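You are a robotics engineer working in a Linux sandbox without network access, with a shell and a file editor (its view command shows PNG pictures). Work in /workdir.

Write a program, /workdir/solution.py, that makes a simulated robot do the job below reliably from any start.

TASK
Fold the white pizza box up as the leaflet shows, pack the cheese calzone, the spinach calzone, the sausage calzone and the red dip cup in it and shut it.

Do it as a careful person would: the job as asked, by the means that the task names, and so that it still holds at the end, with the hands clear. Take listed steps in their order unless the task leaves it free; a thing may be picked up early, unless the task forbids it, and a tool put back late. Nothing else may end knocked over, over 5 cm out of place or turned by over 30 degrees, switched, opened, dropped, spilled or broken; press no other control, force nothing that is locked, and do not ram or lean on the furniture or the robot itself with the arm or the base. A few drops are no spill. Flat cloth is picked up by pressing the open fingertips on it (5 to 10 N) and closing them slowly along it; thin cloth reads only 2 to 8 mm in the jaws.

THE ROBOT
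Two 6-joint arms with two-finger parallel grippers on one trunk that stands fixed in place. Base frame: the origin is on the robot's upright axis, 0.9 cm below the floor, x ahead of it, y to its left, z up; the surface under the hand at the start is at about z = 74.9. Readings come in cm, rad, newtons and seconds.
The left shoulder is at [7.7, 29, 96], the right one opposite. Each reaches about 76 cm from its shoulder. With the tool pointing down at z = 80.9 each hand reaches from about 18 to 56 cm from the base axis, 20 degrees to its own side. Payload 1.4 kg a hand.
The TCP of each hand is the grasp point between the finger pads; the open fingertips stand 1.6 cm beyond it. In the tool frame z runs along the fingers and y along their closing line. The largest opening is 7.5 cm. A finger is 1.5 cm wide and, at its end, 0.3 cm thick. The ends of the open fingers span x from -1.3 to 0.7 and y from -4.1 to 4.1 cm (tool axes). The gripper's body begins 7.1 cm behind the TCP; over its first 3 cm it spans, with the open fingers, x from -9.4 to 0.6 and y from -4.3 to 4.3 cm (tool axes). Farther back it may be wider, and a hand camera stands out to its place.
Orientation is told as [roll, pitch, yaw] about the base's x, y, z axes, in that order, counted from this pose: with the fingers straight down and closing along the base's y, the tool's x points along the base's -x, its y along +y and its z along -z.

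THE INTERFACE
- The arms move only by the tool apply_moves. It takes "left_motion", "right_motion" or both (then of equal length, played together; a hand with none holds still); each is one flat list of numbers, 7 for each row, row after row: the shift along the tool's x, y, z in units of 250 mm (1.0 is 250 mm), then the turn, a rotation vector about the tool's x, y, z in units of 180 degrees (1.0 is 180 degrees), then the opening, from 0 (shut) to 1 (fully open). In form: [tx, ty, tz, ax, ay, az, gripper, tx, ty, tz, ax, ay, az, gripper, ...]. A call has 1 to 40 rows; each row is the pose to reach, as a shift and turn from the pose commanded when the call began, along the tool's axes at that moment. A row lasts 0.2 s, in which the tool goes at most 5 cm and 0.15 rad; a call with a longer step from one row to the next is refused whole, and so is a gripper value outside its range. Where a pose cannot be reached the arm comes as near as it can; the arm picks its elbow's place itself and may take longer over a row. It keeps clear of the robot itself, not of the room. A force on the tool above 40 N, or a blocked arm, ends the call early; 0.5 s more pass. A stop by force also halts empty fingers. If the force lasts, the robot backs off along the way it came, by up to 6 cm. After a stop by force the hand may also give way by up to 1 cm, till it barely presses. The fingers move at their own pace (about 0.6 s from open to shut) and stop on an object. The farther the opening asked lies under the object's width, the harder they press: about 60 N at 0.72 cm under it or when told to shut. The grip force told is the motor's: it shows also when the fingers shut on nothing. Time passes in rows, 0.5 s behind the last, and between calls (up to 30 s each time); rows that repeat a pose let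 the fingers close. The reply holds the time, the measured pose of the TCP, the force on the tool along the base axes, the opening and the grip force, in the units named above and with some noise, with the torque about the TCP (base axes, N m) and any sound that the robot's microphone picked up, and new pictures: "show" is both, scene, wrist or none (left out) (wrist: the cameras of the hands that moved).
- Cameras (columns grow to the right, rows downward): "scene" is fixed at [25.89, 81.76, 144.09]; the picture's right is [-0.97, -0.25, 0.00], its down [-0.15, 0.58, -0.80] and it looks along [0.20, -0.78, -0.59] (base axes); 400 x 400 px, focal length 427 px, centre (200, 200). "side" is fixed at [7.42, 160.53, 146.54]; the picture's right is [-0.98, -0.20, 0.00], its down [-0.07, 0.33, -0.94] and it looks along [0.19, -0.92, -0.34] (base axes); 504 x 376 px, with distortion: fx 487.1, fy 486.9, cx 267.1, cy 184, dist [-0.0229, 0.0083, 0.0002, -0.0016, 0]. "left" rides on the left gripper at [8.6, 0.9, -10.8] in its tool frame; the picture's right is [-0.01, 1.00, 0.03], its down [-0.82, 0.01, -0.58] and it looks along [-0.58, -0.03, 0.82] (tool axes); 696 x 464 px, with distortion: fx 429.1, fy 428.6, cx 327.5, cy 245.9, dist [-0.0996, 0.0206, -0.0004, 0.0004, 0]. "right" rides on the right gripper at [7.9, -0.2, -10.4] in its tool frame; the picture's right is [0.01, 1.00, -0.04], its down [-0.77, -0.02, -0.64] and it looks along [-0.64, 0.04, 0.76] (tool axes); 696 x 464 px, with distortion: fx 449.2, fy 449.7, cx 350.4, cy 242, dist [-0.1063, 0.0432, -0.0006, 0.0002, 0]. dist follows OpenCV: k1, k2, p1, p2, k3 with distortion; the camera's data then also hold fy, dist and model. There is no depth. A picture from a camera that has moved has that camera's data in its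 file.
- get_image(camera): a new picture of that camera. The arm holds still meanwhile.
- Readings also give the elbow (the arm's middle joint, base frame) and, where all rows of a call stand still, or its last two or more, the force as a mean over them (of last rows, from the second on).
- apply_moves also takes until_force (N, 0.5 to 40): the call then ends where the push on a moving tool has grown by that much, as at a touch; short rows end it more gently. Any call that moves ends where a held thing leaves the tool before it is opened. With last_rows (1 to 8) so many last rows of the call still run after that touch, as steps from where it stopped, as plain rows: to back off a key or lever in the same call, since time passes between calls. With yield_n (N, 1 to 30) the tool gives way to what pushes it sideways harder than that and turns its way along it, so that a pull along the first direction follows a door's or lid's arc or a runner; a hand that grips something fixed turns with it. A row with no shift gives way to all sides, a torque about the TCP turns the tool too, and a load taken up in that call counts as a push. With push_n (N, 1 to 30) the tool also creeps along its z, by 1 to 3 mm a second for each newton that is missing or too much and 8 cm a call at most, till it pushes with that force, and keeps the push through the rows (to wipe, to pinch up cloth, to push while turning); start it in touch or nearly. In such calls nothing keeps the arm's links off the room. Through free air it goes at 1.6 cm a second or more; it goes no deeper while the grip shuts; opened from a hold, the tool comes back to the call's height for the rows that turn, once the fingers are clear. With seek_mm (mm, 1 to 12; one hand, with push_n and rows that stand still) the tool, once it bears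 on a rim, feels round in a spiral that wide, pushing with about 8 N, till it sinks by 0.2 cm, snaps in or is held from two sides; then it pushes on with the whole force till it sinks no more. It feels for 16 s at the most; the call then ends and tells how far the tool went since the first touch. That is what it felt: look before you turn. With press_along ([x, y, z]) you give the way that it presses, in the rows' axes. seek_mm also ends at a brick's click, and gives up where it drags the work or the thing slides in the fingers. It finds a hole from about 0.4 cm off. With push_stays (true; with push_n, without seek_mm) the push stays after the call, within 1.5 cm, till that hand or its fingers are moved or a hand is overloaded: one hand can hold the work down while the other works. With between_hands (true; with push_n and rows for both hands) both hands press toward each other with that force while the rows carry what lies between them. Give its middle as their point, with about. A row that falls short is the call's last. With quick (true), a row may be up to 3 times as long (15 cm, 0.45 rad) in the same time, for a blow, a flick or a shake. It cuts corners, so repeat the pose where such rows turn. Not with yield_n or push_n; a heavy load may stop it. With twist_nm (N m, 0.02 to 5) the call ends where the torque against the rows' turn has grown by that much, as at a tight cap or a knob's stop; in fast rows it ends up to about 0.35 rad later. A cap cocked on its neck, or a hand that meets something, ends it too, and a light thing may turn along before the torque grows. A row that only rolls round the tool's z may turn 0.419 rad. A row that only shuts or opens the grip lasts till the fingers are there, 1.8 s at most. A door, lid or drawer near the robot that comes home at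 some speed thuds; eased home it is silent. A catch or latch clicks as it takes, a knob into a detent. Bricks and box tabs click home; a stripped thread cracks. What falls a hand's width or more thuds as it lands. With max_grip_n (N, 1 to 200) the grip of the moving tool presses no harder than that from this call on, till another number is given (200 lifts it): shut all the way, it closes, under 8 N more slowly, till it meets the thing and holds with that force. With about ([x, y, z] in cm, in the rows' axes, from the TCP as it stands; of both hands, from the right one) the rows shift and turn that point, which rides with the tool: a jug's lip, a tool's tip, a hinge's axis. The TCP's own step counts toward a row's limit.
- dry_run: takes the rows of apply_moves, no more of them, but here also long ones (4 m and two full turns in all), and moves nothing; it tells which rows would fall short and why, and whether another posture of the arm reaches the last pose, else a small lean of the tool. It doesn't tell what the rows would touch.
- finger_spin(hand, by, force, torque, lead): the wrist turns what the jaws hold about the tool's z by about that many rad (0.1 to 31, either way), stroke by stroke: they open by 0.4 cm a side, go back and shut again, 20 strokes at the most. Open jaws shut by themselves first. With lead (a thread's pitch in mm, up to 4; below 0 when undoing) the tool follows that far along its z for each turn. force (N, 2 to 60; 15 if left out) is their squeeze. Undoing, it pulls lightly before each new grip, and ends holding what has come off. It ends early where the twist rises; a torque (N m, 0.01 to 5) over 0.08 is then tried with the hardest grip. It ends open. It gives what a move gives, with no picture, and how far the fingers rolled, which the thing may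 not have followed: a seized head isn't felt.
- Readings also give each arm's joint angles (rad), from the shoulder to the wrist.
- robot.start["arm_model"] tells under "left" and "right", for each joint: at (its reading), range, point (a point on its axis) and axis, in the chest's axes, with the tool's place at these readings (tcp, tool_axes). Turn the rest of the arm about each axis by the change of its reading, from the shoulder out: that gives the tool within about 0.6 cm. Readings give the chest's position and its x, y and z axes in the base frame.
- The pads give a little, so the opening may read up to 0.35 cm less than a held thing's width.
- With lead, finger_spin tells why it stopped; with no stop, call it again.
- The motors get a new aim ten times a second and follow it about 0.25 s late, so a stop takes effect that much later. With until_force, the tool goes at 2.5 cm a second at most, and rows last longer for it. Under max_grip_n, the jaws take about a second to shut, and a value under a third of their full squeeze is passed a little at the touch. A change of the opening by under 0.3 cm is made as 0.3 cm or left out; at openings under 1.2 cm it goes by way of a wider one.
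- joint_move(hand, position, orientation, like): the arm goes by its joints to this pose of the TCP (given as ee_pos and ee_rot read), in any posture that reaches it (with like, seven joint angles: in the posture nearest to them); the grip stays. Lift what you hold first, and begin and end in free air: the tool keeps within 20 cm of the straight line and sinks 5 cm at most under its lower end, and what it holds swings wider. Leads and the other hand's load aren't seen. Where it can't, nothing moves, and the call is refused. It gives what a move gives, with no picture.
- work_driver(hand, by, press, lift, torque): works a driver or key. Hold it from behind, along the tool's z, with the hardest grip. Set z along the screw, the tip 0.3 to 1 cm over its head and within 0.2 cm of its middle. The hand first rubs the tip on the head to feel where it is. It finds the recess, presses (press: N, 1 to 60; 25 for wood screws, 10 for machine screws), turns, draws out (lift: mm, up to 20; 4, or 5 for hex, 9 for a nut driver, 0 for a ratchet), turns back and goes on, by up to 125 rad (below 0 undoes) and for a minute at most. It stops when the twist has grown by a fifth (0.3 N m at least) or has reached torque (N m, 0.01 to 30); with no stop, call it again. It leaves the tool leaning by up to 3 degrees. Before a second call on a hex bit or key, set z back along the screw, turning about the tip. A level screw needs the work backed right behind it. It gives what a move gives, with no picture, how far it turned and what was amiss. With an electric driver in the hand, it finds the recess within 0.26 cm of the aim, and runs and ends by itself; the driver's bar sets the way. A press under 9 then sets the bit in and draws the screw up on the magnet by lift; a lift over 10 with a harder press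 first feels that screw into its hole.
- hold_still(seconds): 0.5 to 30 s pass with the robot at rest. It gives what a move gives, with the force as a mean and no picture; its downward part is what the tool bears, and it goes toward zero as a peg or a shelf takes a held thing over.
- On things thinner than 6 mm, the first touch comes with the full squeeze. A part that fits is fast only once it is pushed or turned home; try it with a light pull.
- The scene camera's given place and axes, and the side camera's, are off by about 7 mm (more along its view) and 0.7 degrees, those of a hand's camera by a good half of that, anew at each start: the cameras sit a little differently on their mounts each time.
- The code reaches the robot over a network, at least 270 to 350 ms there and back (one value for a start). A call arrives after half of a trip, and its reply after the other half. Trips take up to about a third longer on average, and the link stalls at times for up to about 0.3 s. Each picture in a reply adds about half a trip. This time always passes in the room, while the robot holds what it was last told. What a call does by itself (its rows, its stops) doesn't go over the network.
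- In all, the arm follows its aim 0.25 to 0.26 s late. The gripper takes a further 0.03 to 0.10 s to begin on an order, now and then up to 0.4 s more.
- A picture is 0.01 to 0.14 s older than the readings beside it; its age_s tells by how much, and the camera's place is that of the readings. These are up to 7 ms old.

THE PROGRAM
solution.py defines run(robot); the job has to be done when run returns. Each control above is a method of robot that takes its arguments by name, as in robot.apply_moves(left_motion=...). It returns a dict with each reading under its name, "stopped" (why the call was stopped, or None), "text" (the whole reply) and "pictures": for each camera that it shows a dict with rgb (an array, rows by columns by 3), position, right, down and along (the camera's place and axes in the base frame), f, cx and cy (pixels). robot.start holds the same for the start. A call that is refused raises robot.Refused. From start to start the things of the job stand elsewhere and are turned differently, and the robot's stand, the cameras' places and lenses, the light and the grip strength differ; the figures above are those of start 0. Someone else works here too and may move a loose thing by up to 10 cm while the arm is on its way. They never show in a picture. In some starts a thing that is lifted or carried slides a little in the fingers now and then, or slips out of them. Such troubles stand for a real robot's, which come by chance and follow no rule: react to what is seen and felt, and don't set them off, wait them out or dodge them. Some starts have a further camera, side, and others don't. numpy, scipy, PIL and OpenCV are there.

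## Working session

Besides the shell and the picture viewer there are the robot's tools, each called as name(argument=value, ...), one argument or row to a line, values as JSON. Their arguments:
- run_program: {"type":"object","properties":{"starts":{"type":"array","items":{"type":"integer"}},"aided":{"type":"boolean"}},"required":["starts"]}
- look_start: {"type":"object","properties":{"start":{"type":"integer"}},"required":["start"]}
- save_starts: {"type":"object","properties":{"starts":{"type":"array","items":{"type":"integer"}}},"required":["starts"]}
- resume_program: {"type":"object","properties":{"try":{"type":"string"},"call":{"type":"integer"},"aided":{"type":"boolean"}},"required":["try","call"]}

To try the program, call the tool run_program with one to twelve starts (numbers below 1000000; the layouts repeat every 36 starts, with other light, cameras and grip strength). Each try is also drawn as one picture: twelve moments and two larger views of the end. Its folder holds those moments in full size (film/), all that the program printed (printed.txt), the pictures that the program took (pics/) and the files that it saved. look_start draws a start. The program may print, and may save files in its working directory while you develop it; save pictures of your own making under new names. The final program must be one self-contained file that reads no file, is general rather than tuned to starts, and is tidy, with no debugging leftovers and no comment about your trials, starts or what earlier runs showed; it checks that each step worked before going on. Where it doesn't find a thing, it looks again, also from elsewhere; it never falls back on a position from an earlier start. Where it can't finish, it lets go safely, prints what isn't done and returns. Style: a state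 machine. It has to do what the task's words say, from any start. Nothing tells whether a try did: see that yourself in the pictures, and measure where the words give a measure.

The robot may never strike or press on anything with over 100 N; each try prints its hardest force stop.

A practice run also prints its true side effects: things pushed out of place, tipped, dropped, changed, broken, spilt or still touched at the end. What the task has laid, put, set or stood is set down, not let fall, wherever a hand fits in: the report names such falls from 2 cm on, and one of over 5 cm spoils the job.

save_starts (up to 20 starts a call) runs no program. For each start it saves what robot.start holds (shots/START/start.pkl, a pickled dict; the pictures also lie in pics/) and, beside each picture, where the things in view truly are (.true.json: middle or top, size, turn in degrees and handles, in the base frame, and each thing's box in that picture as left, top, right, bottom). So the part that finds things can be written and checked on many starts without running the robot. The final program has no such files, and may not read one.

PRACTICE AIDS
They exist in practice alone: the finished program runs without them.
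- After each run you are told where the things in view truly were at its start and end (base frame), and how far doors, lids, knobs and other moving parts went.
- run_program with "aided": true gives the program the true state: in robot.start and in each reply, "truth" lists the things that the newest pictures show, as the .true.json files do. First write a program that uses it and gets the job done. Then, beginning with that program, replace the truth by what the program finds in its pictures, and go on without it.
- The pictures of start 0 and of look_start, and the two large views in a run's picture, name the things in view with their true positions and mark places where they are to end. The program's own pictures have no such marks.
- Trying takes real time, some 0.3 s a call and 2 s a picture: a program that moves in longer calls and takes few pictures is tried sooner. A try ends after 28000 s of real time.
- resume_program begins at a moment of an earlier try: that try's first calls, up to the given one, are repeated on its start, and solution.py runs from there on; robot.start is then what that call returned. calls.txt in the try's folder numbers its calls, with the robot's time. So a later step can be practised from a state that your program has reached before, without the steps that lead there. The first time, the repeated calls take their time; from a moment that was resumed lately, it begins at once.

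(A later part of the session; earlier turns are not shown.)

```bash
cd /workdir && cat dev/pack.py dev/lid.py dev/solid.py
```

```text
# Places in the box (x, y, turn). At each, the inner finger comes down beside the end of the one before it.
SLOTS = [(-3.1, -5.0, 0), (5.1, -3.1, 90), (3.1, 5.5, 180), (-5.1, 3.3, 270)]


@functools.cache
def grasps(kind):
    """Poses of the hand in the frame of a piece of food, with their costs."""
    if kind == "cup":
        choices = itertools.product(range(0, 360, 20), [0], range(-45, 41, 5), (0, -5, 5), [0])
    else:
        choices = itertools.product((0, 180), (0, -12, 12, -24, 24), range(-45, 41, 5), (0, -5, 5), (0, -1.5, 1.5))
    out, hand = {}, hand_spheres(7.5)
    for turn, skew, tilt, cant, along in choices:
        R = rz((turn + skew) * DEG) @ rot(X * cant * DEG) @ rot(Y * tilt * DEG) @ DOWN
        low = hand[:, :3] @ R[2] - hand[:, 3]
        if low[hand[:, 2] < -2.5].min() > low.min() + 0.4:
            T = frame(R, (along - 0.9 * R[0, 2], -0.9 * R[1, 2], 0.3 - low.min()))
            out[turn, skew, tilt, cant, along] = T, 0.012 * abs(skew) + 0.004 * abs(tilt) + 0.05 * abs(cant) + 0.1 * abs(along)
    return out


def slot_of(cell, food):
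    """The nearest place in the box, and how far off it the food lies."""
    off = np.linalg.norm(np.array(SLOTS)[:, :2] - apply(inv(cell.B), np.r_[food.place, 0])[:2], axis=1)
    return off.argmin(), off.min()


def packed(cell, food):
    """Whether a piece of food lies in the box, clear of where the lid's wings and flap come down."""
    S = moved(inv(cell.B), food.spheres(0))
    return (np.abs(S[:, :2] - (0, 0.3)).max(1) + S[:, 3]).max() < 9.4


def slot_targets(cell, food):
    """The free places in the box, as (cost, pose in the box frame)."""
    taken = {slot_of(cell, f)[0] for f in cell.food if f is not food and in_box(cell, f)}
    if food.kind == "cup":
        return [(0, level(*slot, CARD / 2) @ level(-2, 0, turn))
                for k, slot in enumerate(SLOTS) if k not in taken for turn in range(0, 360, 30)]
    return [((0.1 + 0.15 * flipped) * ((k + 1) % 4 not in taken), level(*slot, CARD / 2) @ level(0, 0, 180 * flipped))
            for k, slot in enumerate(SLOTS) if k not in taken for flipped in (0, 1)]


def lid_targets():
    """Places on the open lid, where food can be taken up again with another grasp or by the other hand."""
    return [(0.001 * abs(turn % 180 - 90), level(0, y, turn, CARD / 2)) for y in (21, 25) for turn in range(0, 360, 30)]


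def aside_targets(cell, food, station):
    """Free places on the table, out of the way of the box as it goes to a station and is worked on there."""
    swept = moved(np.array([between(cell.B, station, t) for t in (0, 0.5, 1)]), outline_spheres({})).reshape(-1, 4)
    others = np.vstack([f.spheres(cell.table) for f in cell.food if f is not food] + [swept[:1]])
    poses = np.array([level(x, y, turn, cell.table) for x in range(24, 60, 3) for y in range(-51, 61, 3)
                      for turn in range(0, 180, 30) if np.hypot(*food.place - (x, y)) < 45])
    S = moved(poses, BODY[food.kind][::2])
    on_blank = Blocks(list(box_blocks(station, {}).values()) + list(box_blocks(cell.B, {}).values())).gap(S)
    free = np.min([on_blank - 3, gap_between(S, swept) - 2, gap_between(S, others) - 3,
                   Blocks([cell.leaflet]).gap(S) - 8, cell.inland(S[..., :3]).min(1) - 4], 0)
    reach = np.min([np.linalg.norm(poses[:, :2, 3] - arm.chain.base[:2], axis=1) for arm in cell.arms.values()], 0)
    cost = 0.04 * np.maximum(8 - on_blank, 0) + 0.03 * np.maximum(np.abs(reach - 37) - 7, 0)
    cost += 0.002 * np.linalg.norm(poses[:, :2, 3] - food.place, axis=1)
    return [(cost[k], inv(cell.B) @ poses[k] @ level(0, 0, turn))
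            for k in [k for k in np.argsort(cost) if free[k] > 0][:90] for turn in (0, 180)]


class Carry:
    """Takes a piece of food to the best of some targets, each given as (cost, pose in the box frame)."""

    LOOK = shift(3, 0, -9)

    def __init__(self, cell, food, targets):
        self.cell, self.food, self.targets = cell, food, targets
        self.tried = cell.tried[food]
        self.score, self.choice = -9.0, None
        self.plan(cell.arms.values())

    def plan(self, arms):
        cell, table, self.score, self.choice = copy.copy(self.cell), grasps(self.food.kind), -9.0, None
        cell.food = [f for f in cell.food if f is not self.food]
        source = inv(cell.B) @ self.food.pose(cell.table)
        picks = Ways(table, lambda *key: table[key][1],
                     lambda *key: [source @ T for T in (table[key][0] @ self.LOOK, table[key][0], above(table[key][0], 8))],
                     7.5, margin=-0.5 if in_box(cell, self.food) else 0.3)
        for arm in arms if self.targets else ():
            found = {pick.key: pick for pick in picks.rank(cell, arm, cell.B, self.tried) if not pick.blockers}
            found = dict(itertools.islice(found.items(), 2000 // len(self.targets) + 1))
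            puts = found and Ways([(*key, n) for key in found for n in range(len(self.targets))],
                                  lambda *key: 1 - found[key[:-1]].score + self.targets[key[-1]][0],
                                  lambda *key: [above(self.targets[key[-1]][1], z) @ table[key[:-1]][0] for z in (8, 0)],
                                  6, margin=-1).rank(cell, arm, cell.B)
            if puts and puts[0].score > self.score:
                self.score, self.choice = puts[0].score, puts[0]

    def perform(self):
        cell, food, arm = self.cell, self.food, self.choice.arm
        cell.park(arm.other)
        grasp, expected = grasps(food.kind)[self.choice.key[:-1]][0], food.pose(cell.table)
        arm.go(expected @ grasp @ self.LOOK, 7.5, show="wrist")
        food.doubt += 1
        cell.watch()
        if food.kind == "cup":
            food.yaw = yaw_of(expected)
        distance, angle = apart(food.pose(cell.table), expected)
        if food in cell.food and distance < 2 and angle < 0.2:
            self.tried.append((arm.name, self.choice.key[:-1]))
            self.put(arm, self.pick(arm, grasp))

    def pick(self, arm, grasp):
        """Takes the food low down with a light grip; gives the hand's pose in the food's frame."""
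        cell, food = self.cell, self.food
        T = food.pose(cell.table) @ grasp
        arm.line(above(T, 3.2))
        arm.settle(0.2)
        arm.line(above(T, 0.3), step=0.8)
        arm.settle(0.2)
        touch_down(arm, T, TIP)
        floor = lowest(moved(arm.pose(), finger_spheres(7.5))) + 0.1
        arm.line(food.pose(floor) @ grasp)
        arm.jaws(0, 8, max_grip_n=4)
        if not 3.2 < arm.width < 6.3:
            raise Fault(f"the {food.kind} is not between the fingers")
        held = inv(food.pose(floor)) @ arm.pose()
        held[:2, 3] += held[:2, 1] * ((grasp - held)[:2, 3] @ held[:2, 1])
        cell.food.remove(food)
        arm.burden = moved(inv(held), BODY[food.kind])
        arm.line(above(T, 8), step=1)
        return held

    def put(self, arm, held):
        cell, food, target = self.cell, self.food, self.targets[self.choice.key[-1]][1]
        arm.go(cell.B @ above(target, 8) @ held)
        arm.settle(0.4)
        arm.line(cell.B @ target @ held, step=0.8)
        arm.settle(0.3, 2)
        arm.jaws(min(7.5, arm.width + 1.2), max_grip_n=200, loose=True)
        food.put(arm.pose() @ inv(held))
        cell.food.append(food)
        arm.burden = arm.burden[:0]
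        self.tried.clear()
        arm.rise(9, show="wrist")
        cell.watch()

    def review(self, shots=None):
        """No crease is worked on."""
class LidStep(Step):
    """Work on the lid, while the other hand holds the box by its front wall."""

    STATION = (40, 7, 178)

    def __init__(self, cell):
        super().__init__(cell, "back")
        self.helps = Ways(itertools.product(range(-40, 41, 10), (1, -1)), lambda fore, flip: 0.005 * abs(fore),
                          self.helping, 4, PANELS)

    def helping(self, fore, flip):
        return [above(gripping(self.cell, "front", fore, flip, 0), z) for z in (0, 6)]

    def hold(self, choice):
        arm = choice.arm
        self.approach(arm, choice.poses[-1], 4)
        arm.line(self.cell.B @ choice.poses[-2], step=1)
        arm.settle(0.3)
        arm.jaws(0, 6, max_grip_n=20)
        if not 0.4 < arm.width < 1.8:
            raise Fault("the front wall is not between the fingers")
        self.cell.box.loosen(0.4, 1.5)


class LiftLid(LidStep):
    """Lifts the lid and the back wall by a wing, so that they stay high enough for a hand to get under them."""

    def __init__(self, cell):
        super().__init__(cell)
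        self.ways = Ways(itertools.product((1, -1), (29, 26), (1, -1), (-20, 0), (0, 10, 20)),
                         lambda wing, y, flip, first, last: 0.02 * (29 - y) + 0.005 * (first - last + 40),
                         lambda *key: [above(self.pose(key, 0), 5)] + [self.pose(key, a) for a in (0, 22, 50)], 3.5, PANELS)

    def pose(self, key, angle):
        name = "wing+" if key[0] > 0 else "wing-"
        place = apply(unfold({"back": angle, name: 92})[name], (12.1 * key[0], key[1], 0))
        lean = np.interp(angle, (0, 50), key[3:])
        return aim(place, (0, np.tan(lean * DEG), -1), (0, key[2], 0), np.array([0, 0, 0.8]))

    def work(self, arm, key, plan):
        cell = self.cell
        self.approach(arm, above(self.pose(key, lid_slope(cell)), 5), 3.5)
        start = lid_slope(cell)
        arm.line(cell.B @ self.pose(key, start), step=1)
        arm.settle(0.3)
        arm.jaws(0, 6, max_grip_n=8)
        if arm.width < 0.08:
            raise Fault("the wing is not between the fingers")
        for a, b in ((start, 50), (50, 30)):
            arm.line([cell.B @ self.pose(key, x) for x in np.linspace(a, b, 10)[1:]], step=2.5, loose=True)
        arm.jaws(3.5, max_grip_n=200)
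        arm.rise(0, -6 * arm.pose()[:3, 2], show="wrist")
        self.review()
        arm.other.jaws(4, max_grip_n=200)
        arm.other.rise(6)

    def review(self, shots=None):
        self.cell.box.doubt["lid"] = 4
        self.cell.measure("back", 0, 35, shots)


def lid_slope(cell):
    return max(cell.ang["back"] + 0.75 * cell.ang["lid"], 0)


class ShutLid(LidStep):
    """Swings the lid over with shut fingers, tucks its flap in with the other hand and presses it home."""

    SHUT = {"back": 88.0, "lid": 90.0}

    def __init__(self, cell):
        super().__init__(cell)
        self.start = start = float(np.clip(lid_slope(cell), 15, 45))

        def poses(*key):
            return [above(self.pose(key, a, out), z) for a, out, z in
                    ((start, 4, 5), (start, 4, 0), (60, 0, 0), (100, 0, 0), (140, 0, 0), (183, 0, 0))]

        self.ways = Ways(itertools.product(range(-30, 31, 10), (1, -1), (-4, 0, 4), (13, 11.5, 10)),
                         lambda fore, flip, u, reach: 0.004 * abs(fore) + 0.02 * abs(u) + 0.03 * (13 - reach),
                         poses, 0, PANELS)

    def helping(self, fore, flip):
        return [self.tucking(fore, flip, out) for out in (-0.2, 4)] + super().helping(fore, flip)

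    def tucking(self, fore, flip, out):
        return crease("front") @ leaning(fore, flip, -40, (out, 0, 6.4))[0]

    def pose(self, key, angle, out=0.0):
        lean, back = np.interp(angle, (100, 180), (40, 15)), min(0.66 * angle, 90)
        P, reach = bent(back) @ shift(5.3, 0, 0) @ bent(angle - back), np.interp(angle, (70, 110), (15.8, key[3]))
        p = apply(P, (reach, 0, -0.3))
        if angle < 95 - lean:
            edge, along = apply(P, (20.3, 0, -0.3)), bent(95 - lean)[:3, 0]
            p = edge - along * min(20.3 - reach, edge[2] / along[2] - 1)
        return self.C @ leaning(key[0], key[1], -lean, p + (out, key[2], 0))[0]

    def follow(self, arm, key, start, end, **options):
        angles = np.linspace(start, end, int(abs(end - start) / 5) + 2)[1:]
        arm.line([self.cell.B @ self.pose(key, a) for a in angles], **{"step": 2.5, **options})

    def work(self, arm, key, plan):
        cell, helper = self.cell, arm.other
        tucked, ready = plan.help.poses[:2]
        self.approach(arm, plan.work.poses[0], 0)
        arm.line([cell.B @ self.pose(key, self.start, out) for out in (4, 0)])
        self.follow(arm, key, self.start, 135)
        helper.jaws(4, max_grip_n=200)
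        helper.line([above(helper.pose(), 3), shift(*3 * Z - 7 * cell.B[:3, 1]) @ helper.pose()])
        helper.line(cell.B @ ready, width=0)
        helper.settle(0.3)
        self.follow(arm, key, 135, 167)
        cell.ang.update(back=90, lid=75)
        arm.bear(-3 * Z, rows=2)
        helper.line(cell.B @ tucked, step=0.5)
        self.follow(arm, key, 170, 174, step=0.4, push=-3 * Z)
        helper.line(cell.B @ ready)
        for angle in (177, 180, 183):
            arm.accept()
            self.follow(arm, key, angle - 3, angle, step=0.4, push=-4 * Z)
        arm.bear(-15 * Z)
        down = apply(inv(cell.B) @ arm.pose(), TIP)[2] < 6.4
        arm.accept()
        self.follow(arm, key, 180, 140)
        cell.ang.update(self.SHUT if down else {"back": 84, "lid": 62})

    def review(self, shots=None):
        guesses = [(0, 0), (20, 0), (35, 5), (50, 15), (65, 30), (80, 45), (84, 62), (88, 76)]
        self.cell.choose([self.SHUT] + [dict(zip(self.SHUT, guess)) for guess in guesses], shots)
def _finger():
    """Spheres (x, y outward from the pad, z, radius) that fill one finger."""
    S = []
    for z, back, thick in ((1.3, -0.4, 0.3), (0.8, -0.8, 0.34), (0.1, -1.3, 0.45), (-0.8, -2.2, 0.65), (-1.9, -3.3, 0.9),
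                           (-3.2, -4.9, 1.3), (-4.6, -7.5, 1.7), (-6.0, -9.4, 2.2)):
        r = thick / 2
        S += [(x, r, z, r) for x in np.linspace(0.7 - r, back + r, int((0.7 - back) / (1.4 * thick)) + 2)]
    return np.array(S)


FINGER = _finger()
PALM = np.array([(-4.4, 0, z, 3.0) for z in (-11.0, -13.5, -16.0, -18.5)]
                + [(x, y, -8.1, 1.2) for x in (-8.3, -5.7, -3.1, -0.5) for y in (-3.3, -1.1, 1.1, 3.3)]
                + [(x, 0, -12.3, 0.7) for x in (0.0, 2.0, 4.0, 6.0)] + [(8.8, 0, -11.6, 2.0), (-8.3, 0, -10, 1.5)])
HAND = np.vstack([FINGER, FINGER * (1, -1, 1, 1), PALM])
SPREAD = np.outer(np.repeat([0.5, -0.5, 0], [len(FINGER), len(FINGER), len(PALM)]), (0, 1, 0, 0))


def hand_spheres(width):
    """Spheres of the whole hand in the tool frame, the fingers first."""
    return HAND + np.multiply.outer(width, SPREAD)


def finger_spheres(width):
    return hand_spheres(width)[:2 * len(FINGER)]


def moved(T, S):
    """The spheres (.., n, 4) as poses (.., 4, 4) carry them."""
    centres = S[..., :3] @ np.swapaxes(T[..., :3, :3], -1, -2) + T[..., None, :3, 3]
    return np.concatenate([centres, S[..., 3:] + 0 * centres[..., :1]], -1)


def lowest(S):
    return (S[..., 2] - S[..., 3]).min(-1)


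def arm_spheres(chain, q, width):
    """Spheres (.., n, 4) of the hand, the upper arm, the forearm and the wrist, in the base frame."""
    P, A, T = chain.joints(q)
    shoulder, elbow, pitch, wrist = (P[..., k:k + 1, :] for k in range(1, 5))
    across, up = A[..., 1:2, :], -A[..., 4:5, :]
    knee = elbow + 0.057 * (pitch - elbow) - 0.231 * np.cross(across, pitch - elbow)
    t = np.linspace(0, 1, 7)[:, None]
    centres = np.concatenate([shoulder + t[1:] * (elbow - shoulder), knee + t * (pitch - knee),
                              wrist + 6.5 * up, pitch + 3.0 * up + 0.3 * (wrist - pitch)], -2)
    radii = np.r_[[4.0] * 7, [3.4] * 5, 3.8, 3.6, 3.0][:, None] + 0 * centres[..., :1]
    return np.concatenate([moved(T, hand_spheres(width)), np.concatenate([centres, radii], -1)], -2)


BULK = np.r_[np.tile(FINGER[:, 2] < -2.5, 2), np.ones(len(PALM) + 15, bool)]


def gap_between(A, B):
    """Least distance of the spheres A (.., n, 4) from the spheres B (m, 4)."""
    d = (cdist(A[..., :3].reshape(-1, 3), B[:, :3]) - B[:, 3]).min(1)
    return (d.reshape(A.shape[:-1]) - A[..., 3]).min(-1)


class Blocks:
    """Obstacles as turned blocks, each given as (pose, low corner, high corner)."""

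    def __init__(self, blocks):
        self.R = np.array([T[:3, :3] for T, _, _ in blocks])
        self.middle = np.array([apply(T, np.add(a, b) / 2) for T, a, b in blocks])
        self.half = np.array([np.subtract(b, a) / 2 for _, a, b in blocks])

    def gap(self, S):
        """Least distance of the spheres (.., n, 4) from the blocks."""
        P, least = S[..., :3].reshape(-1, 3), np.inf
        for R, middle, half in zip(self.R, self.middle, self.half):
            d = np.abs((P - middle) @ R) - half
            out = np.maximum(d, 0)
            deep = np.minimum(np.maximum(np.maximum(d[:, 0], d[:, 1]), d[:, 2]), 0)
            least = np.minimum(least, np.sqrt(np.einsum("ij,ij->i", out, out)) + deep)
        return (least.reshape(S.shape[:-1]) - S[..., 3]).min(-1)


TRUNK = [(np.eye(4), (-8, -45, 79), (18, 45, 88.3)), (np.eye(4), (-8, -7, 0), (8, 7, 81)),
         (np.eye(4), (-3, -3, 80), (3, 3, 200))]
```

```bash
cd /workdir && cat old/e22.py | head -120; grep -n "def pinch" -A45 old/ops5.py | head -90; ./ln 068 | head -70
```

```text
R3 = [(0,.61),(0,.61),(2,.61),(4,.61),(5,.3),(6,.3),(8,.3),(10,-.02),(12.5,-.02),(15,-.02),(17,-.02)]
SCHED = dict(
 G=(3.3, 13, .93, R3, 200),
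 H=(3.3, 20, .93, R3, 200),
 I=(3.3, 17, 1.25, [(0,.93),(0,.93),(1.5,.93),(3,.61),(4.5,.61),(6,.3),(8,.3),(10,.3),(12.5,-.02),(15,-.02),(17,-.02)], 200),
 J=(2.8, 20, 1.25, [(0,.93),(0,.61),(0,.61),(2,.61),(4,.61),(5,.3),(6,.3),(8,.3),(10,.3),(12.5,-.02),(15,-.02),(17,-.02)], 200),
)


def trial(W, name, A, k, v):
    lean, F, w1, rows, G = SCHED[v]
    C = crease(name, W.ang); D = depth_of(name) - (.28 if name == 'inner' else 0); w = 7.5; inside = w + .1 - D - .45
    pose = lambda *a: pinched(name, *a); H = W.B @ C
    T, spot = pose(*k, w, -inside, -lean)
    A.line(H @ shift(0, 0, 2) @ T, width=w); A.settle(.2)
    A.line([H @ shift(0, 0, 1) @ T, H @ T, H @ shift(0, 0, -.25) @ T], step=.8)
    A.accept(); A.send(A.aims([A.goal] * 2, (0, 0, -5), spot * [1, -.1, 1]))
    A.send([shift(*-H[:3, 0] * t * max(0, 1.15 - (7.5 - D - w1) / 2)) @ A.cmd for t in np.linspace(0, 1, 6)], np.linspace(7.5, D + w1, 7)[1:], loose=True); A.accept(); A.send(A.aims([A.goal] * 3, (0, 0, -F), spot * [1, .5, 1])); g = A.squeeze
    tl = apply(inv(H) @ A.pose(), TIP)[0] + A.width / 2 - D
    spot = pose(*k, A.width, 0, 0)[1]; T0 = A.pose(); c = apply(T0, spot); aims, ws = [], []
    for t, dw in rows:
        a = A.aims(A.chain.ik(A.reading(hinge(c, -H[:3, 1], t * DEG) @ T0)[None])[0], (0, 0, -F), spot); aims += a; ws += [ws[-1] if ws else D + w1] * (len(a) - 1) + [D + dw]
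    A.send(aims, ws, loose=True, max_grip_n=G, show='wrist'); out = f'{v}:{W.tru[name] + (W.tru["rim"] if name == "inner" else 0):.0f}/o{tl:.1f}g{g:.0f},{A.squeeze:.0f}'
    A.accept(); A.line([shift(0, 0, 1.2) @ A.pose()] * 2, width=7.5, max_grip_n=200)
    A.line([shift(0, 0, 3) @ A.pose(), H @ pose(*k, 7.5, -2, 0, 7)[0]], show='both'); W.box.loosen(.7, 1.5); W.box.doubt[name] = 2; W.study()
    return out


def main(robot):
    W = Dev(robot)
    first = [s for s in W.fresh if s.camera in SIDE]
    for A in W.arms.values(): W.park(A)
    W.find_box(shift(41, 7, 74.3), 26, 180, first)
    for A in W.arms.values():
        shots = [s for s in first if s.camera == A.name]
        for h, spins in ((15, (0, 180)), (11, (90, 270)), (12, (45, 135, 225, 315))):
            opts = [(t * .01 + abs(y - 3) * .01, [placed(rot(Y * -t * DEG) @ rz(s * DEG) @ DOWN, np.array([0, y, h]))]) for t in (0, 15) for s in spins for y in (-8, 12, 20)]
            for _, _, i, _ in ranked(W, opts, 7.5, (), [A.name])[:1]:
                A.go(W.B @ opts[i][1][0], 7.5, show='wrist'); W.study(); shots += W.fresh
        A.offset = tool_offset(shots)
        if A.offset is None: A.offset = np.eye(4); print('no offset')
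        W.park(A)
    W.things = dict(W.tthings); s = -np.sign(W.B[0, 0]); tag = '+' if s > 0 else '-'
    W.things['leaflet'] = (W.B, (-40 * s - 20, -30, 0), (-40 * s + 20, 50, 27))
    for name in ('side' + tag, 'inner', 'wing' + tag, 'flap'):
        out = []
        try:
            v, A, key = plan_pinch(W, name); away(W, A.other); out += [A.name[0], key]
            A.go(W.B @ crease(name, W.ang) @ pinched(name, *key[:3], 7.5, -2, -3, 7)[0], 7.5, show='both'); W.study()
            for v in SCHED: out.append(trial(W, name, A, key[:3], v))
        except Fault as e:
            out.append(str(e)[:60])
            if 'no ' not in str(e):
                for A in W.arms.values(): lift_off(A)
        print(robot.n, name, *out)
83:def pinched(name, fore, flip, u, w, x, t, z=CARD / 2):
84-    U = upright(fore, flip); R = rot((0, -t * DEG, 0)) @ U; spot = corner(R, -np.sign(U[0, 1]) * (w / 2 + .1))
85-    return frame(R, (x, u + middle(name), z) - R @ spot), spot
86-
87-
88-def plan_pinch(W, name, roll=46, lean=3.0, hands=SIDE):
89-    C = crease(name, W.ang); D = depth_of(name) - (.28 if name == 'inner' else 0); w = 7.5; inside = w + .1 - D - .55
90-    keys = list(itertools.product(range(-40, 41, 10), (1, -1), (0, -2.5, 2.5) if name == 'inner' else (0, -3, 3, -6, 6) if 'side' in name else (0, -4, 4), (roll, roll - 10)))
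91-    opts = [(abs(k[0]) * .005 + abs(k[2]) * .015 + (roll - k[3]) * .03, [C @ pinched(name, *k[:3], w, -inside, -lean, 6)[0]] + [C @ pinched(name, *k[:3], D, 0, t)[0] for t in (-lean, k[3] / 2, k[3])]) for k in keys]
92-    try: v, A, i, _ = ranked(W, opts, 6, family(name), hands)[0]
93-    except IndexError: raise Fault('no pinch')
94-    return v, A, keys[i]
95-
96-
97:def pinch(W, name, F=13, roll=46, lean=3.0, hands=SIDE):
98-    C = crease(name, W.ang); D = depth_of(name) - (.28 if name == 'inner' else 0); w = 7.5; inside = w + .1 - D - .55
99-    pose = lambda *a: pinched(name, *a)
100-    v, A, key = plan_pinch(W, name, roll, lean, hands); k, roll = key[:3], key[3]; away(W, A.other)
101-    A.go(W.B @ C @ pose(*k, 7.5, -2, -lean, 7)[0], 7.5, show='both'); W.study(); H = W.B @ C
102-    T, spot = pose(*k, w, -inside, -lean)
103-    A.line(H @ shift(0, 0, 2) @ T, width=w); A.settle(.2)
104-    A.line([H @ shift(0, 0, 1) @ T, H @ T, H @ shift(0, 0, -.25) @ T], step=.8)
105-    A.accept(); A.send(A.aims([A.goal] * 2, (0, 0, -5), spot * [1, -.1, 1]))
106-    i0 = apply(inv(H) @ A.pose(), spot)
107-    A.send([A.cmd] * 8, np.linspace(7.5, D - .3, 9)[1:], loose=True); A.accept(); A.send(A.aims([A.goal] * 3, (0, 0, -F), spot * [1, .5, 1])); w1 = f'{A.width} g{A.squeeze:.0f} o{apply(inv(H) @ A.pose(), TIP)[0] + A.width / 2 - D:.1f}'
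108-    spot = pose(*k, A.width, 0, 0)[1]; T0 = A.pose(); c = apply(T0, spot); ts = np.linspace(0, roll, 15)[1:]
109-    A.line([hinge(c, -H[:3, 1], t * DEG) @ T0 for t in ts], push=(0, 0, -F), spot=spot, width=[D - .3 - .32 * (t > 5) for t in ts], loose=True); peak = W.tru[name]; w2 = A.width
110-    A.accept(); A.line([shift(0, 0, 1.2) @ A.pose()] * 2, width=7.5)
111-    A.line([shift(0, 0, 3) @ A.pose(), H @ pose(*k, 7.5, -2, 0, 7)[0]], show='both'); W.box.loosen(.5, 1)
112-    if name == 'inner': W.box.doubt['rim'] = 4
113-    W.measure(name, 0, 35)
114-    W.say(f'pinch {name} {A.name[0]} {key} {v:.1f} i{i0.round(1)} w{w1} {w2} peak {peak} {W.ang[name]:.0f}', only=[name])
115-    return W.ang[name] > 8
116-
117-
118-def panel_at(name, a):
119-    """Frame, in its crease's frame, of the panel that is pushed when this fold has got to a degrees."""
120-    if name != 'front': return bent(a)
121-    front = np.interp(a, (60, 85, 160), (0, 10, 88))
122-    return bent(front) @ shift(5.31, 0, 0) @ bent(a - front)
123-
124-
125-def reach_of(name):
126-    return 5.9 if name in ('front', 'rim') else depth_of(name)
127-
128-
129-def hooked(name, C, key, a, out=0.0, depth=1.7):
130-    """Pose (box frame) of the open hand whose outer finger bears on the panel at this angle, and that finger's tip."""
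131-    fore, flip, u, r0, r1 = key; D = reach_of(name); roll = np.interp(a, (30, 100), (r0, r1))
132-    U = upright(fore, flip); R = bent(roll)[:3, :3] @ U; spot = corner(R, np.sign(U[0, 1]) * 3.75)
133-    if a < 90 + roll:
134-        p = apply(panel_at(name, a), (D, 0, -CARD / 2)); p = p - bent(roll)[:3, 2] * min(depth, p[2])
135-    else:
136-        p = apply(panel_at(name, a), (D - depth, 0, -CARD / 2 - .15 * np.sin((a - 90 - roll) * DEG)))
137-    return C @ frame(R, p + (out, u + middle(name), 0) - R @ spot), spot
138-
139-
140-def hold_spots(name):
141-    return [(x, y) for x in (-6, 0, 6) for y in ((18, 22, 26, 30, 34) if PANELS[name][0] == 'lid' else (4, 8, 18) if name == 'rim' else (-8, -4, 0, 4, 8))]
142-
== 068_start11
[19] SURVEY [34.5 25.2 74.5] 181 ([35.1, 24.9, 74.3], -179.0) inland 13.5 ca[48. 54.] ca[ 56. -21.] ca[30. 58.] cu[ 35. -21.] [-0.1  0.2  0.2] [ 0.  -0.1 -0.3]
[31] 19 Pinch s- l(0,1,0,46)  v1.00 ^1 s-=0(-0) | 32.1 25.6 185 e1.1,-0.7,-1
[39] 31 Pinch s- l(0,-1,3,46)  v0.89 ^1 s-=0(1) | 32.2 25.7 185 e0.3,-0.9,0
[39] FAULT SIDES left arm: stopped in row 10 (left hand): the force on the tool passed its limit at 40 N (the readings are from
[49] RECOVER [31.7 25.2 74.4] 185 ([32.4, 24.8, 74.3], -175.0) inland 10.7 ca[47. 53.] ca[ 56. -21.] ca[30. 58.] cu[ 35. -21.]
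[59] 49 Pinch s- l(-10,1,-3,46)  v0.83 ^0 s-=0(1) | 29.9 25.6 186 e1.2,-0.7,-0
[69] 59 Pinch s- l(10,1,0,46)  v0.73 ^0 s-=0(-2) | 27.8 26.0 187 e1.5,-0.8,0
[79] 69 Pinch s- l(-10,-1,0,36)  v0.61 ^0 s-=0(-2) | 26.0 25.4 189 e1.8,-0.6,0
[90] 79 Pinch s- l(0,1,-6,46)  v0.58 ^0 s-=0(0) | 24.8 25.5 190 e1.4,-0.7,-0
[100] 90 Pinch s- l(10,1,3,36)  v0.51 ^0 s-=0(1) | 23.3 25.4 192 e1.7,-0.9,-0
[111] 100 Pinch s- l(10,1,-3,46)  v0.42 ^1 s-=1(2) | 21.6 25.0 194 e1.6,-0.8,0
[121] 111 Pinch s- l(0,1,-6,36)  v0.32 ^1 s-=1(0) | 20.2 24.4 195 e1.5,-0.5,-1
[134] 121 Pinch s- r(40,-1,-6,36)  v0.41 ^1 s-=0(-2) | 19.8 22.8 194 e1.5,0.2,0
[147]   heard thud, thud
[147]   disagrees right -26
[147] 134 Pinch s- r(40,-1,-3,36)  v0.24 ^0 s-=0(29) | 19.8 22.9 194 e-9.0,-2.7,161
[148]   disagrees right -38
[149] 147 Sweep s- l(-20,1,0,-20,-20) r(-6,8,42,90,225) v0.03 ^0 s-=0(29) | 19.8 22.9 194 e-6.5,-3.5,-157
[149] FAULT SIDES the box has moved
[160] RECOVER [ 5.3 23.5 74.4] 187 ([13.4, 19.5, 8.7], 37.0) inland -15.7 ca[47. 53.] ca[ 56. -21.] ca[30. 58.] cu[ 35. -21.] s-=0(35)
[160] FAULT SIDES the side+ is out of reach
[167] FAULT RECOVER the box is not in sight
[174] FAULT RECOVER the box is not in sight
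[181] FAULT RECOVER the box is not in sight
[188] FAULT RECOVER the box is not in sight
[188] END SIDES faults 6 cpu 21
== 068_start18
[19] SURVEY [38.7 17.  74.6] 179 ([39.9, 17.2, 74.6], 179.0) inland 17.7 ca[40. 54.] ca[52. 50.] ca[ 34. -44.] cu[ 28. -30.] [ 0.8 -0.  -0.6] [-0.1 -0.5  0.1]
[33] 19 Pinch s- l(0,1,0,46)  v1.00 ^0 s-=0(-1) | 37.8 17.5 180 e0.9,-0.2,-0
[44] 33 Pinch s- l(-10,-1,3,46)  v0.89 ^1 s-=1(-2) | 37.5 18.0 179 e1.2,-0.3,-0
[54] 44 Pinch s- l(0,1,-3,46)  v0.80 ^1 s-=0(-2) | 36.5 18.1 180 e1.2,-0.3,-0
[63] 54 Pinch s- l(0,-1,6,46)  v0.72 ^0 s-=0(-0) | 36.1 17.9 181 e1.4,-0.1,-0
[74] 63 Pinch s- l(10,1,0,46)  v0.71 ^0 s-=0(-1) | 34.2 18.4 183 e1.4,-0.4,0
[85] 74 Pinch s- l(-10,1,-6,46)  v0.59 ^0 s-=0(-2) | 33.0 18.7 183 e1.4,-0.3,0
[98] 85 Pinch s- r(40,-1,-6,46)  v0.57 ^0 s-=0(-1) | 32.2 17.7 182 e1.2,-0.4,-1
[109] 98 Pinch s- l(10,1,3,36)  v0.53 ^1 s-=1(-3) | 30.9 17.5 183 e1.5,-0.2,-0
[123] 109 Pinch s- r(40,-1,-3,46)  v0.56 ^1 s-=1(0) | 30.5 16.9 183 e1.6,-0.2,1
[135] 123 Pinch s- l(-20,1,-3,46)  v0.48 ^1 s-=0(0) | 30.1 17.5 184 e1.4,-0.4,-1
[145] 135 Pinch s- l(-10,-1,6,36)  v0.45 ^0 s-=0(-0) | 28.6 17.1 186 e1.6,-0.2,-0
[153] 145 Pinch s- l(0,1,0,36)  v0.36 ^6 s-=6(0) | 28.7 17.1 186 e0.7,-0.2,1
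[153] FAULT SIDES left arm: stopped in row 8 (left hand): the force on the tool passed its limit at 40 N (the readings are from 
[163] RECOVER [27.6 16.9 74.5] 187 ([28.9, 16.8, 74.6], -173.0) inland 6.6 ca[52. 50.] ca[40. 54.] ca[ 34. -44.] cu[ 28. -30.]
[175] 163 Pinch s- r(30,-1,-6,46)  v0.55 ^1 s-=1(0) | 26.6 15.9 186 e1.4,0.0,-0
[187] 175 Pinch s- r(30,-1,-3,46)  v0.45 ^1 s-=0(-0) | 25.4 15.9 185 e1.5,-0.4,-0
[198] 187 Pinch s- r(40,-1,0,36)  v0.39 ^0 s-=0(-0) | 24.5 14.8 185 e1.7,0.1,-0
[208] 198 Pinch s- r(20,-1,-6,36)  v0.34 ^0 s-=0(0) | 23.7 14.6 184 e1.4,-0.1,-0
[221] 208 Pinch s- l(-20,1,-6,36)  v0.25 ^0 s-=0(0) | 22.7 15.1 186 e1.4,-0.4,0
[234] 221 Pinch s- r(30,-1,0,36)  v0.24 ^0 s-=0(-0) | 22.0 14.3 185 e1.5,-0.2,0
[247] 234 Pinch s- r(20,-1,-3,36)  v0.18 ^0 s-=0(0) | 21.3 13.7 185 e1.5,-0.2,-0
[259] 247 Pinch s- l(-10,1,-3,36)  v0.17 ^1 s-=1(1) | 21.2 13.7 186 e1.5,-0.2,-0
[271] 259 Pinch s- r(10,-1,-6,36)  v0.13 ^5 s-=5(5) | 21.3 13.6 186 e1.4,-0.1,0
[282] 271 Pinch s- l(20,1,3,36)  v0.09 ^42 s-=16(15) | 21.1 13.6 186 e1.5,-0.1,-0
[304] 282 Sweep s- l(-30,1,0,-20,-20) r(-6,8,42,90,225) v0.48 sw115/11 ^85 s-=47(50) | 21.3 14.7 187 e1.0,-0.9,1
[329] 304 Sweep s- r(40,-1,0,-20,-20) l(-6,-8,42,270,90) v0.42 sw143/10 ^116 s-=65(67) | 21.5 13.4 187 e1.1,-0.1,-1
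[336] 329 Move s- l(0,1,0,1)  v1.00 ^90 s-=65(64) | 40.2 15.0 177 e1.3,-0.1,0
[348] 336 Pinch s+ r(-40,1,0,46)  v0.77 ^4 s+=4(4) | 41.4 15.2 176 e1.4,-0.3,1
[361] 348 Pinch s+ l(40,-1,3,46)  v0.71 ^9 s+=9(10) | 42.7 15.1 176 e1.3,-0.3,-0
[382] 361 Sweep s+ l(20,1,-3,-10,0) r(0,-4,42,90,180) v0.83 sw143/10 ^138 s+=74(73) | 43.1 15.2 175 e1.4,0.0,1
[389] END SIDES faults 1 cpu 22
== 068_start25
[18] SURVEY [43.  11.7 74.1] 195 ([42.9, 12.0, 74.2], -166.0) inland 14.4 ca[59. 45.] ca[ 65. -44.] ca[38. 41.] cu[ 43. -40.] [-0.5 -0.1  0.2] [-0.1 -0.1  0.9]
[30] 18 Pinch s- l(-20,1,3,46)  v0.85 ^0 s-=0(1) | 41.1 12.1 198 e-0.2,0.0,-1
[39] 30 Pinch s+ l(20,-1,0,46)  v0.90 ^0 s+=0(-0) | 41.7 12.2 197 e-0.0,0.1,-0
[52] 39 Pinch s- l(-10,1,6,46)  v0.80 ^1 s-=1(1) | 39.6 11.9 200 e-0.1,0.0,-0
[63] 52 Pinch s+ l(10,-1,3,46)  v0.84 ^4 s+=4(4) | 41.1 12.5 200 e0.1,0.2,0
[74] 63 Pinch s- l(-30,1,0,46)  v0.72 ^1 s-=0(0) | 39.5 12.6 202 e-0.1,0.1,-1
[85] 74 Pinch s+ l(0,-1,0,36)  v0.67 ^6 s+=6(6) | 40.4 13.0 201 e0.0,0.2,-0
[93] 85 Pinch s+ l(10,-1,-3,46)  v0.69 ^12 s+=12(6) | 40.4 13.0 201 e0.8,0.4,-1
[93] FAULT SIDES left arm: stopped in row 6 (left hand): the force on the tool passed its limit at 40 N (the readings are from 
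```

```bash
cd /workdir && ls runs/068_start18 runs/068_start18/film | head -40; cat tools/lg.py; cat tmp/v.py; cat ln; ls runs | tr '\n' ' '
```

```text
runs/068_start18:
calls.txt
film
film.png
log.pkl
notes.txt
pics
printed.txt
solution.py

runs/068_start18/film:
00_0s.png
01_51s.png
02_94s.png
03_140s.png
04_205s.png
05_289s.png
06_358s.png
07_504s.png
08_665s.png
09_828s.png
10_934s.png
11_1071s.png
"""python3 tools/lg.py RUN a b [panel or thing ...]: hand in the (believed at step start) box frame, true box shift"""
import pickle,glob,sys,numpy as np,zlib
for m in 'head kin cam box solid see'.split(): exec(open(f'/workdir/dev/{m}.py').read())
TRUE=eval(open('/workdir/dev/dev.py').read().split('TRUE = ')[1].split('}')[0]+'}')
d=glob.glob(f'/workdir/runs/{sys.argv[1]}*')[0]; L=pickle.load(open(d+'/log.pkl','rb')); tru={}; b=None
ch={h:Chain(h,pickle.load(open('/workdir/shots/18/start.pkl','rb'))['arm_model'][h]) for h in SIDE}; er={h:Errors(ch[h]) for h in SIDE}; st=None
f=lambda v,n=1:','.join(f'{x:.{n}f}' for x in v)
for e in L:
    o=e['out']
    for t in o.get('truth',[]):
        n=t['name'].replace('white pizza box ','')
        if n=='white pizza box': b=level(*t['centre'][:2],t['yaw'],t['centre'][2]); tilt=t['tilt']
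        else: tru[TRUE.get(n,n.split()[0])]=t
    if st and int(sys.argv[2])<=e['n']<=int(sys.argv[3]):
        A,E,K=pickle.loads(zlib.decompress(st))[:3]
        for h in [k[:-7] for k in e['kw'] if 'motion' in k]:
            er[h].weights=E[h]; T=inv(K['B'])@er[h].true(pose_of(o[h+'_ee_pos'],o[h+'_ee_rot']))@A[h]['offset']; M=inv(b0)@b
            print(e['n'],h[0],'<'.join(e['tag'].split('<')[:2])[:18],f(apply(T,TIP)),'F',f(K['B'][:3,:3].T@o[h+'_contact_force'],0),f"w{o[h+'_grip_width']} g{o[h+'_gripper_force']:.0f}",'box',f(M[:2,3]),f'{yaw_of(M)/DEG:.0f}',f't{tilt}'*(tilt>0),
                  *['-' if n not in tru else f"{tru[n]['now']:.0f}" if 'now' in tru[n] else f(apply(inv(b),tru[n]['centre']))+f"/{tru[n]['yaw']:.0f}/{tru[n]['tilt']}" for n in sys.argv[4:]],(o['stopped'] or '')[:70])
    if 'state' in e: st=e['state']; b0=b
import sys; sys.path.insert(0,'/workdir/tools')
from util import *; from mont import mont
d=glob.glob(f'/workdir/runs/{sys.argv[1]}*')[0]; L=loadlog(d); cam=sys.argv[2]; ns=[int(a) for a in sys.argv[5:]]
ims=[];lab=[]
for e in L:
    if e['n'] in ns or (len(ns)==2 and ns[0]<=e['n']<=ns[1]):
        for c,p in e['out']['pictures'].items():
            if c[0] in cam: ims.append(p['rgb'][:,:,::-1].copy()); lab.append(f"{e['n']} {c}")
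mont(ims,'/workdir/tmp/a.png',int(sys.argv[3]),float(sys.argv[4]),lab)
#!/bin/bash
# ./ln RUN [grep] : notes
for d in /workdir/runs/$1*; do echo "== ${d##*/}"; grep -E "${2:-.}" $d/notes.txt | cut -c1-${3:-190}; done
003_start0 004_start0 004_start17 004_start9 005_start17 006_start17 007_start17 008_start17 009_start17 010_start17 011_start0 012_start17 013_start17 014_start17 015_start17 016_start17 017_start17 018_start17 019_start17 020_start0 021_start0 022_start0 023_start17 024_start17 025_start17 026_start17 027_start17 028_start17 029_start17 030_start17 031_start18 032_start18 033_start18 034_start18 035_start18 036_start18 037_start18 038_start18 039_start18 040_start18 041_start18 042_start18 043_start18 044_start18 045_start18 046_start18 047_start18 048_start18 049_start18 050_start18 051_start18 052_start18 053_start18 054_start18 055_start18 056_start18 057_start18 058_start18 059_start18 060_start18 061_start18 062_start18 063_start18 064_start37 064_start38 064_start40 064_start42 064_start43 064_start46 064_start50 064_start57 064_start63 064_start65 064_start70 064_start71 065_start37 065_start40 065_start43 065_start57 065_start65 066_start43 066_start57 067_start37 067_start43 067_start57 067_start65 068_start11 068_start18 068_start25 
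```

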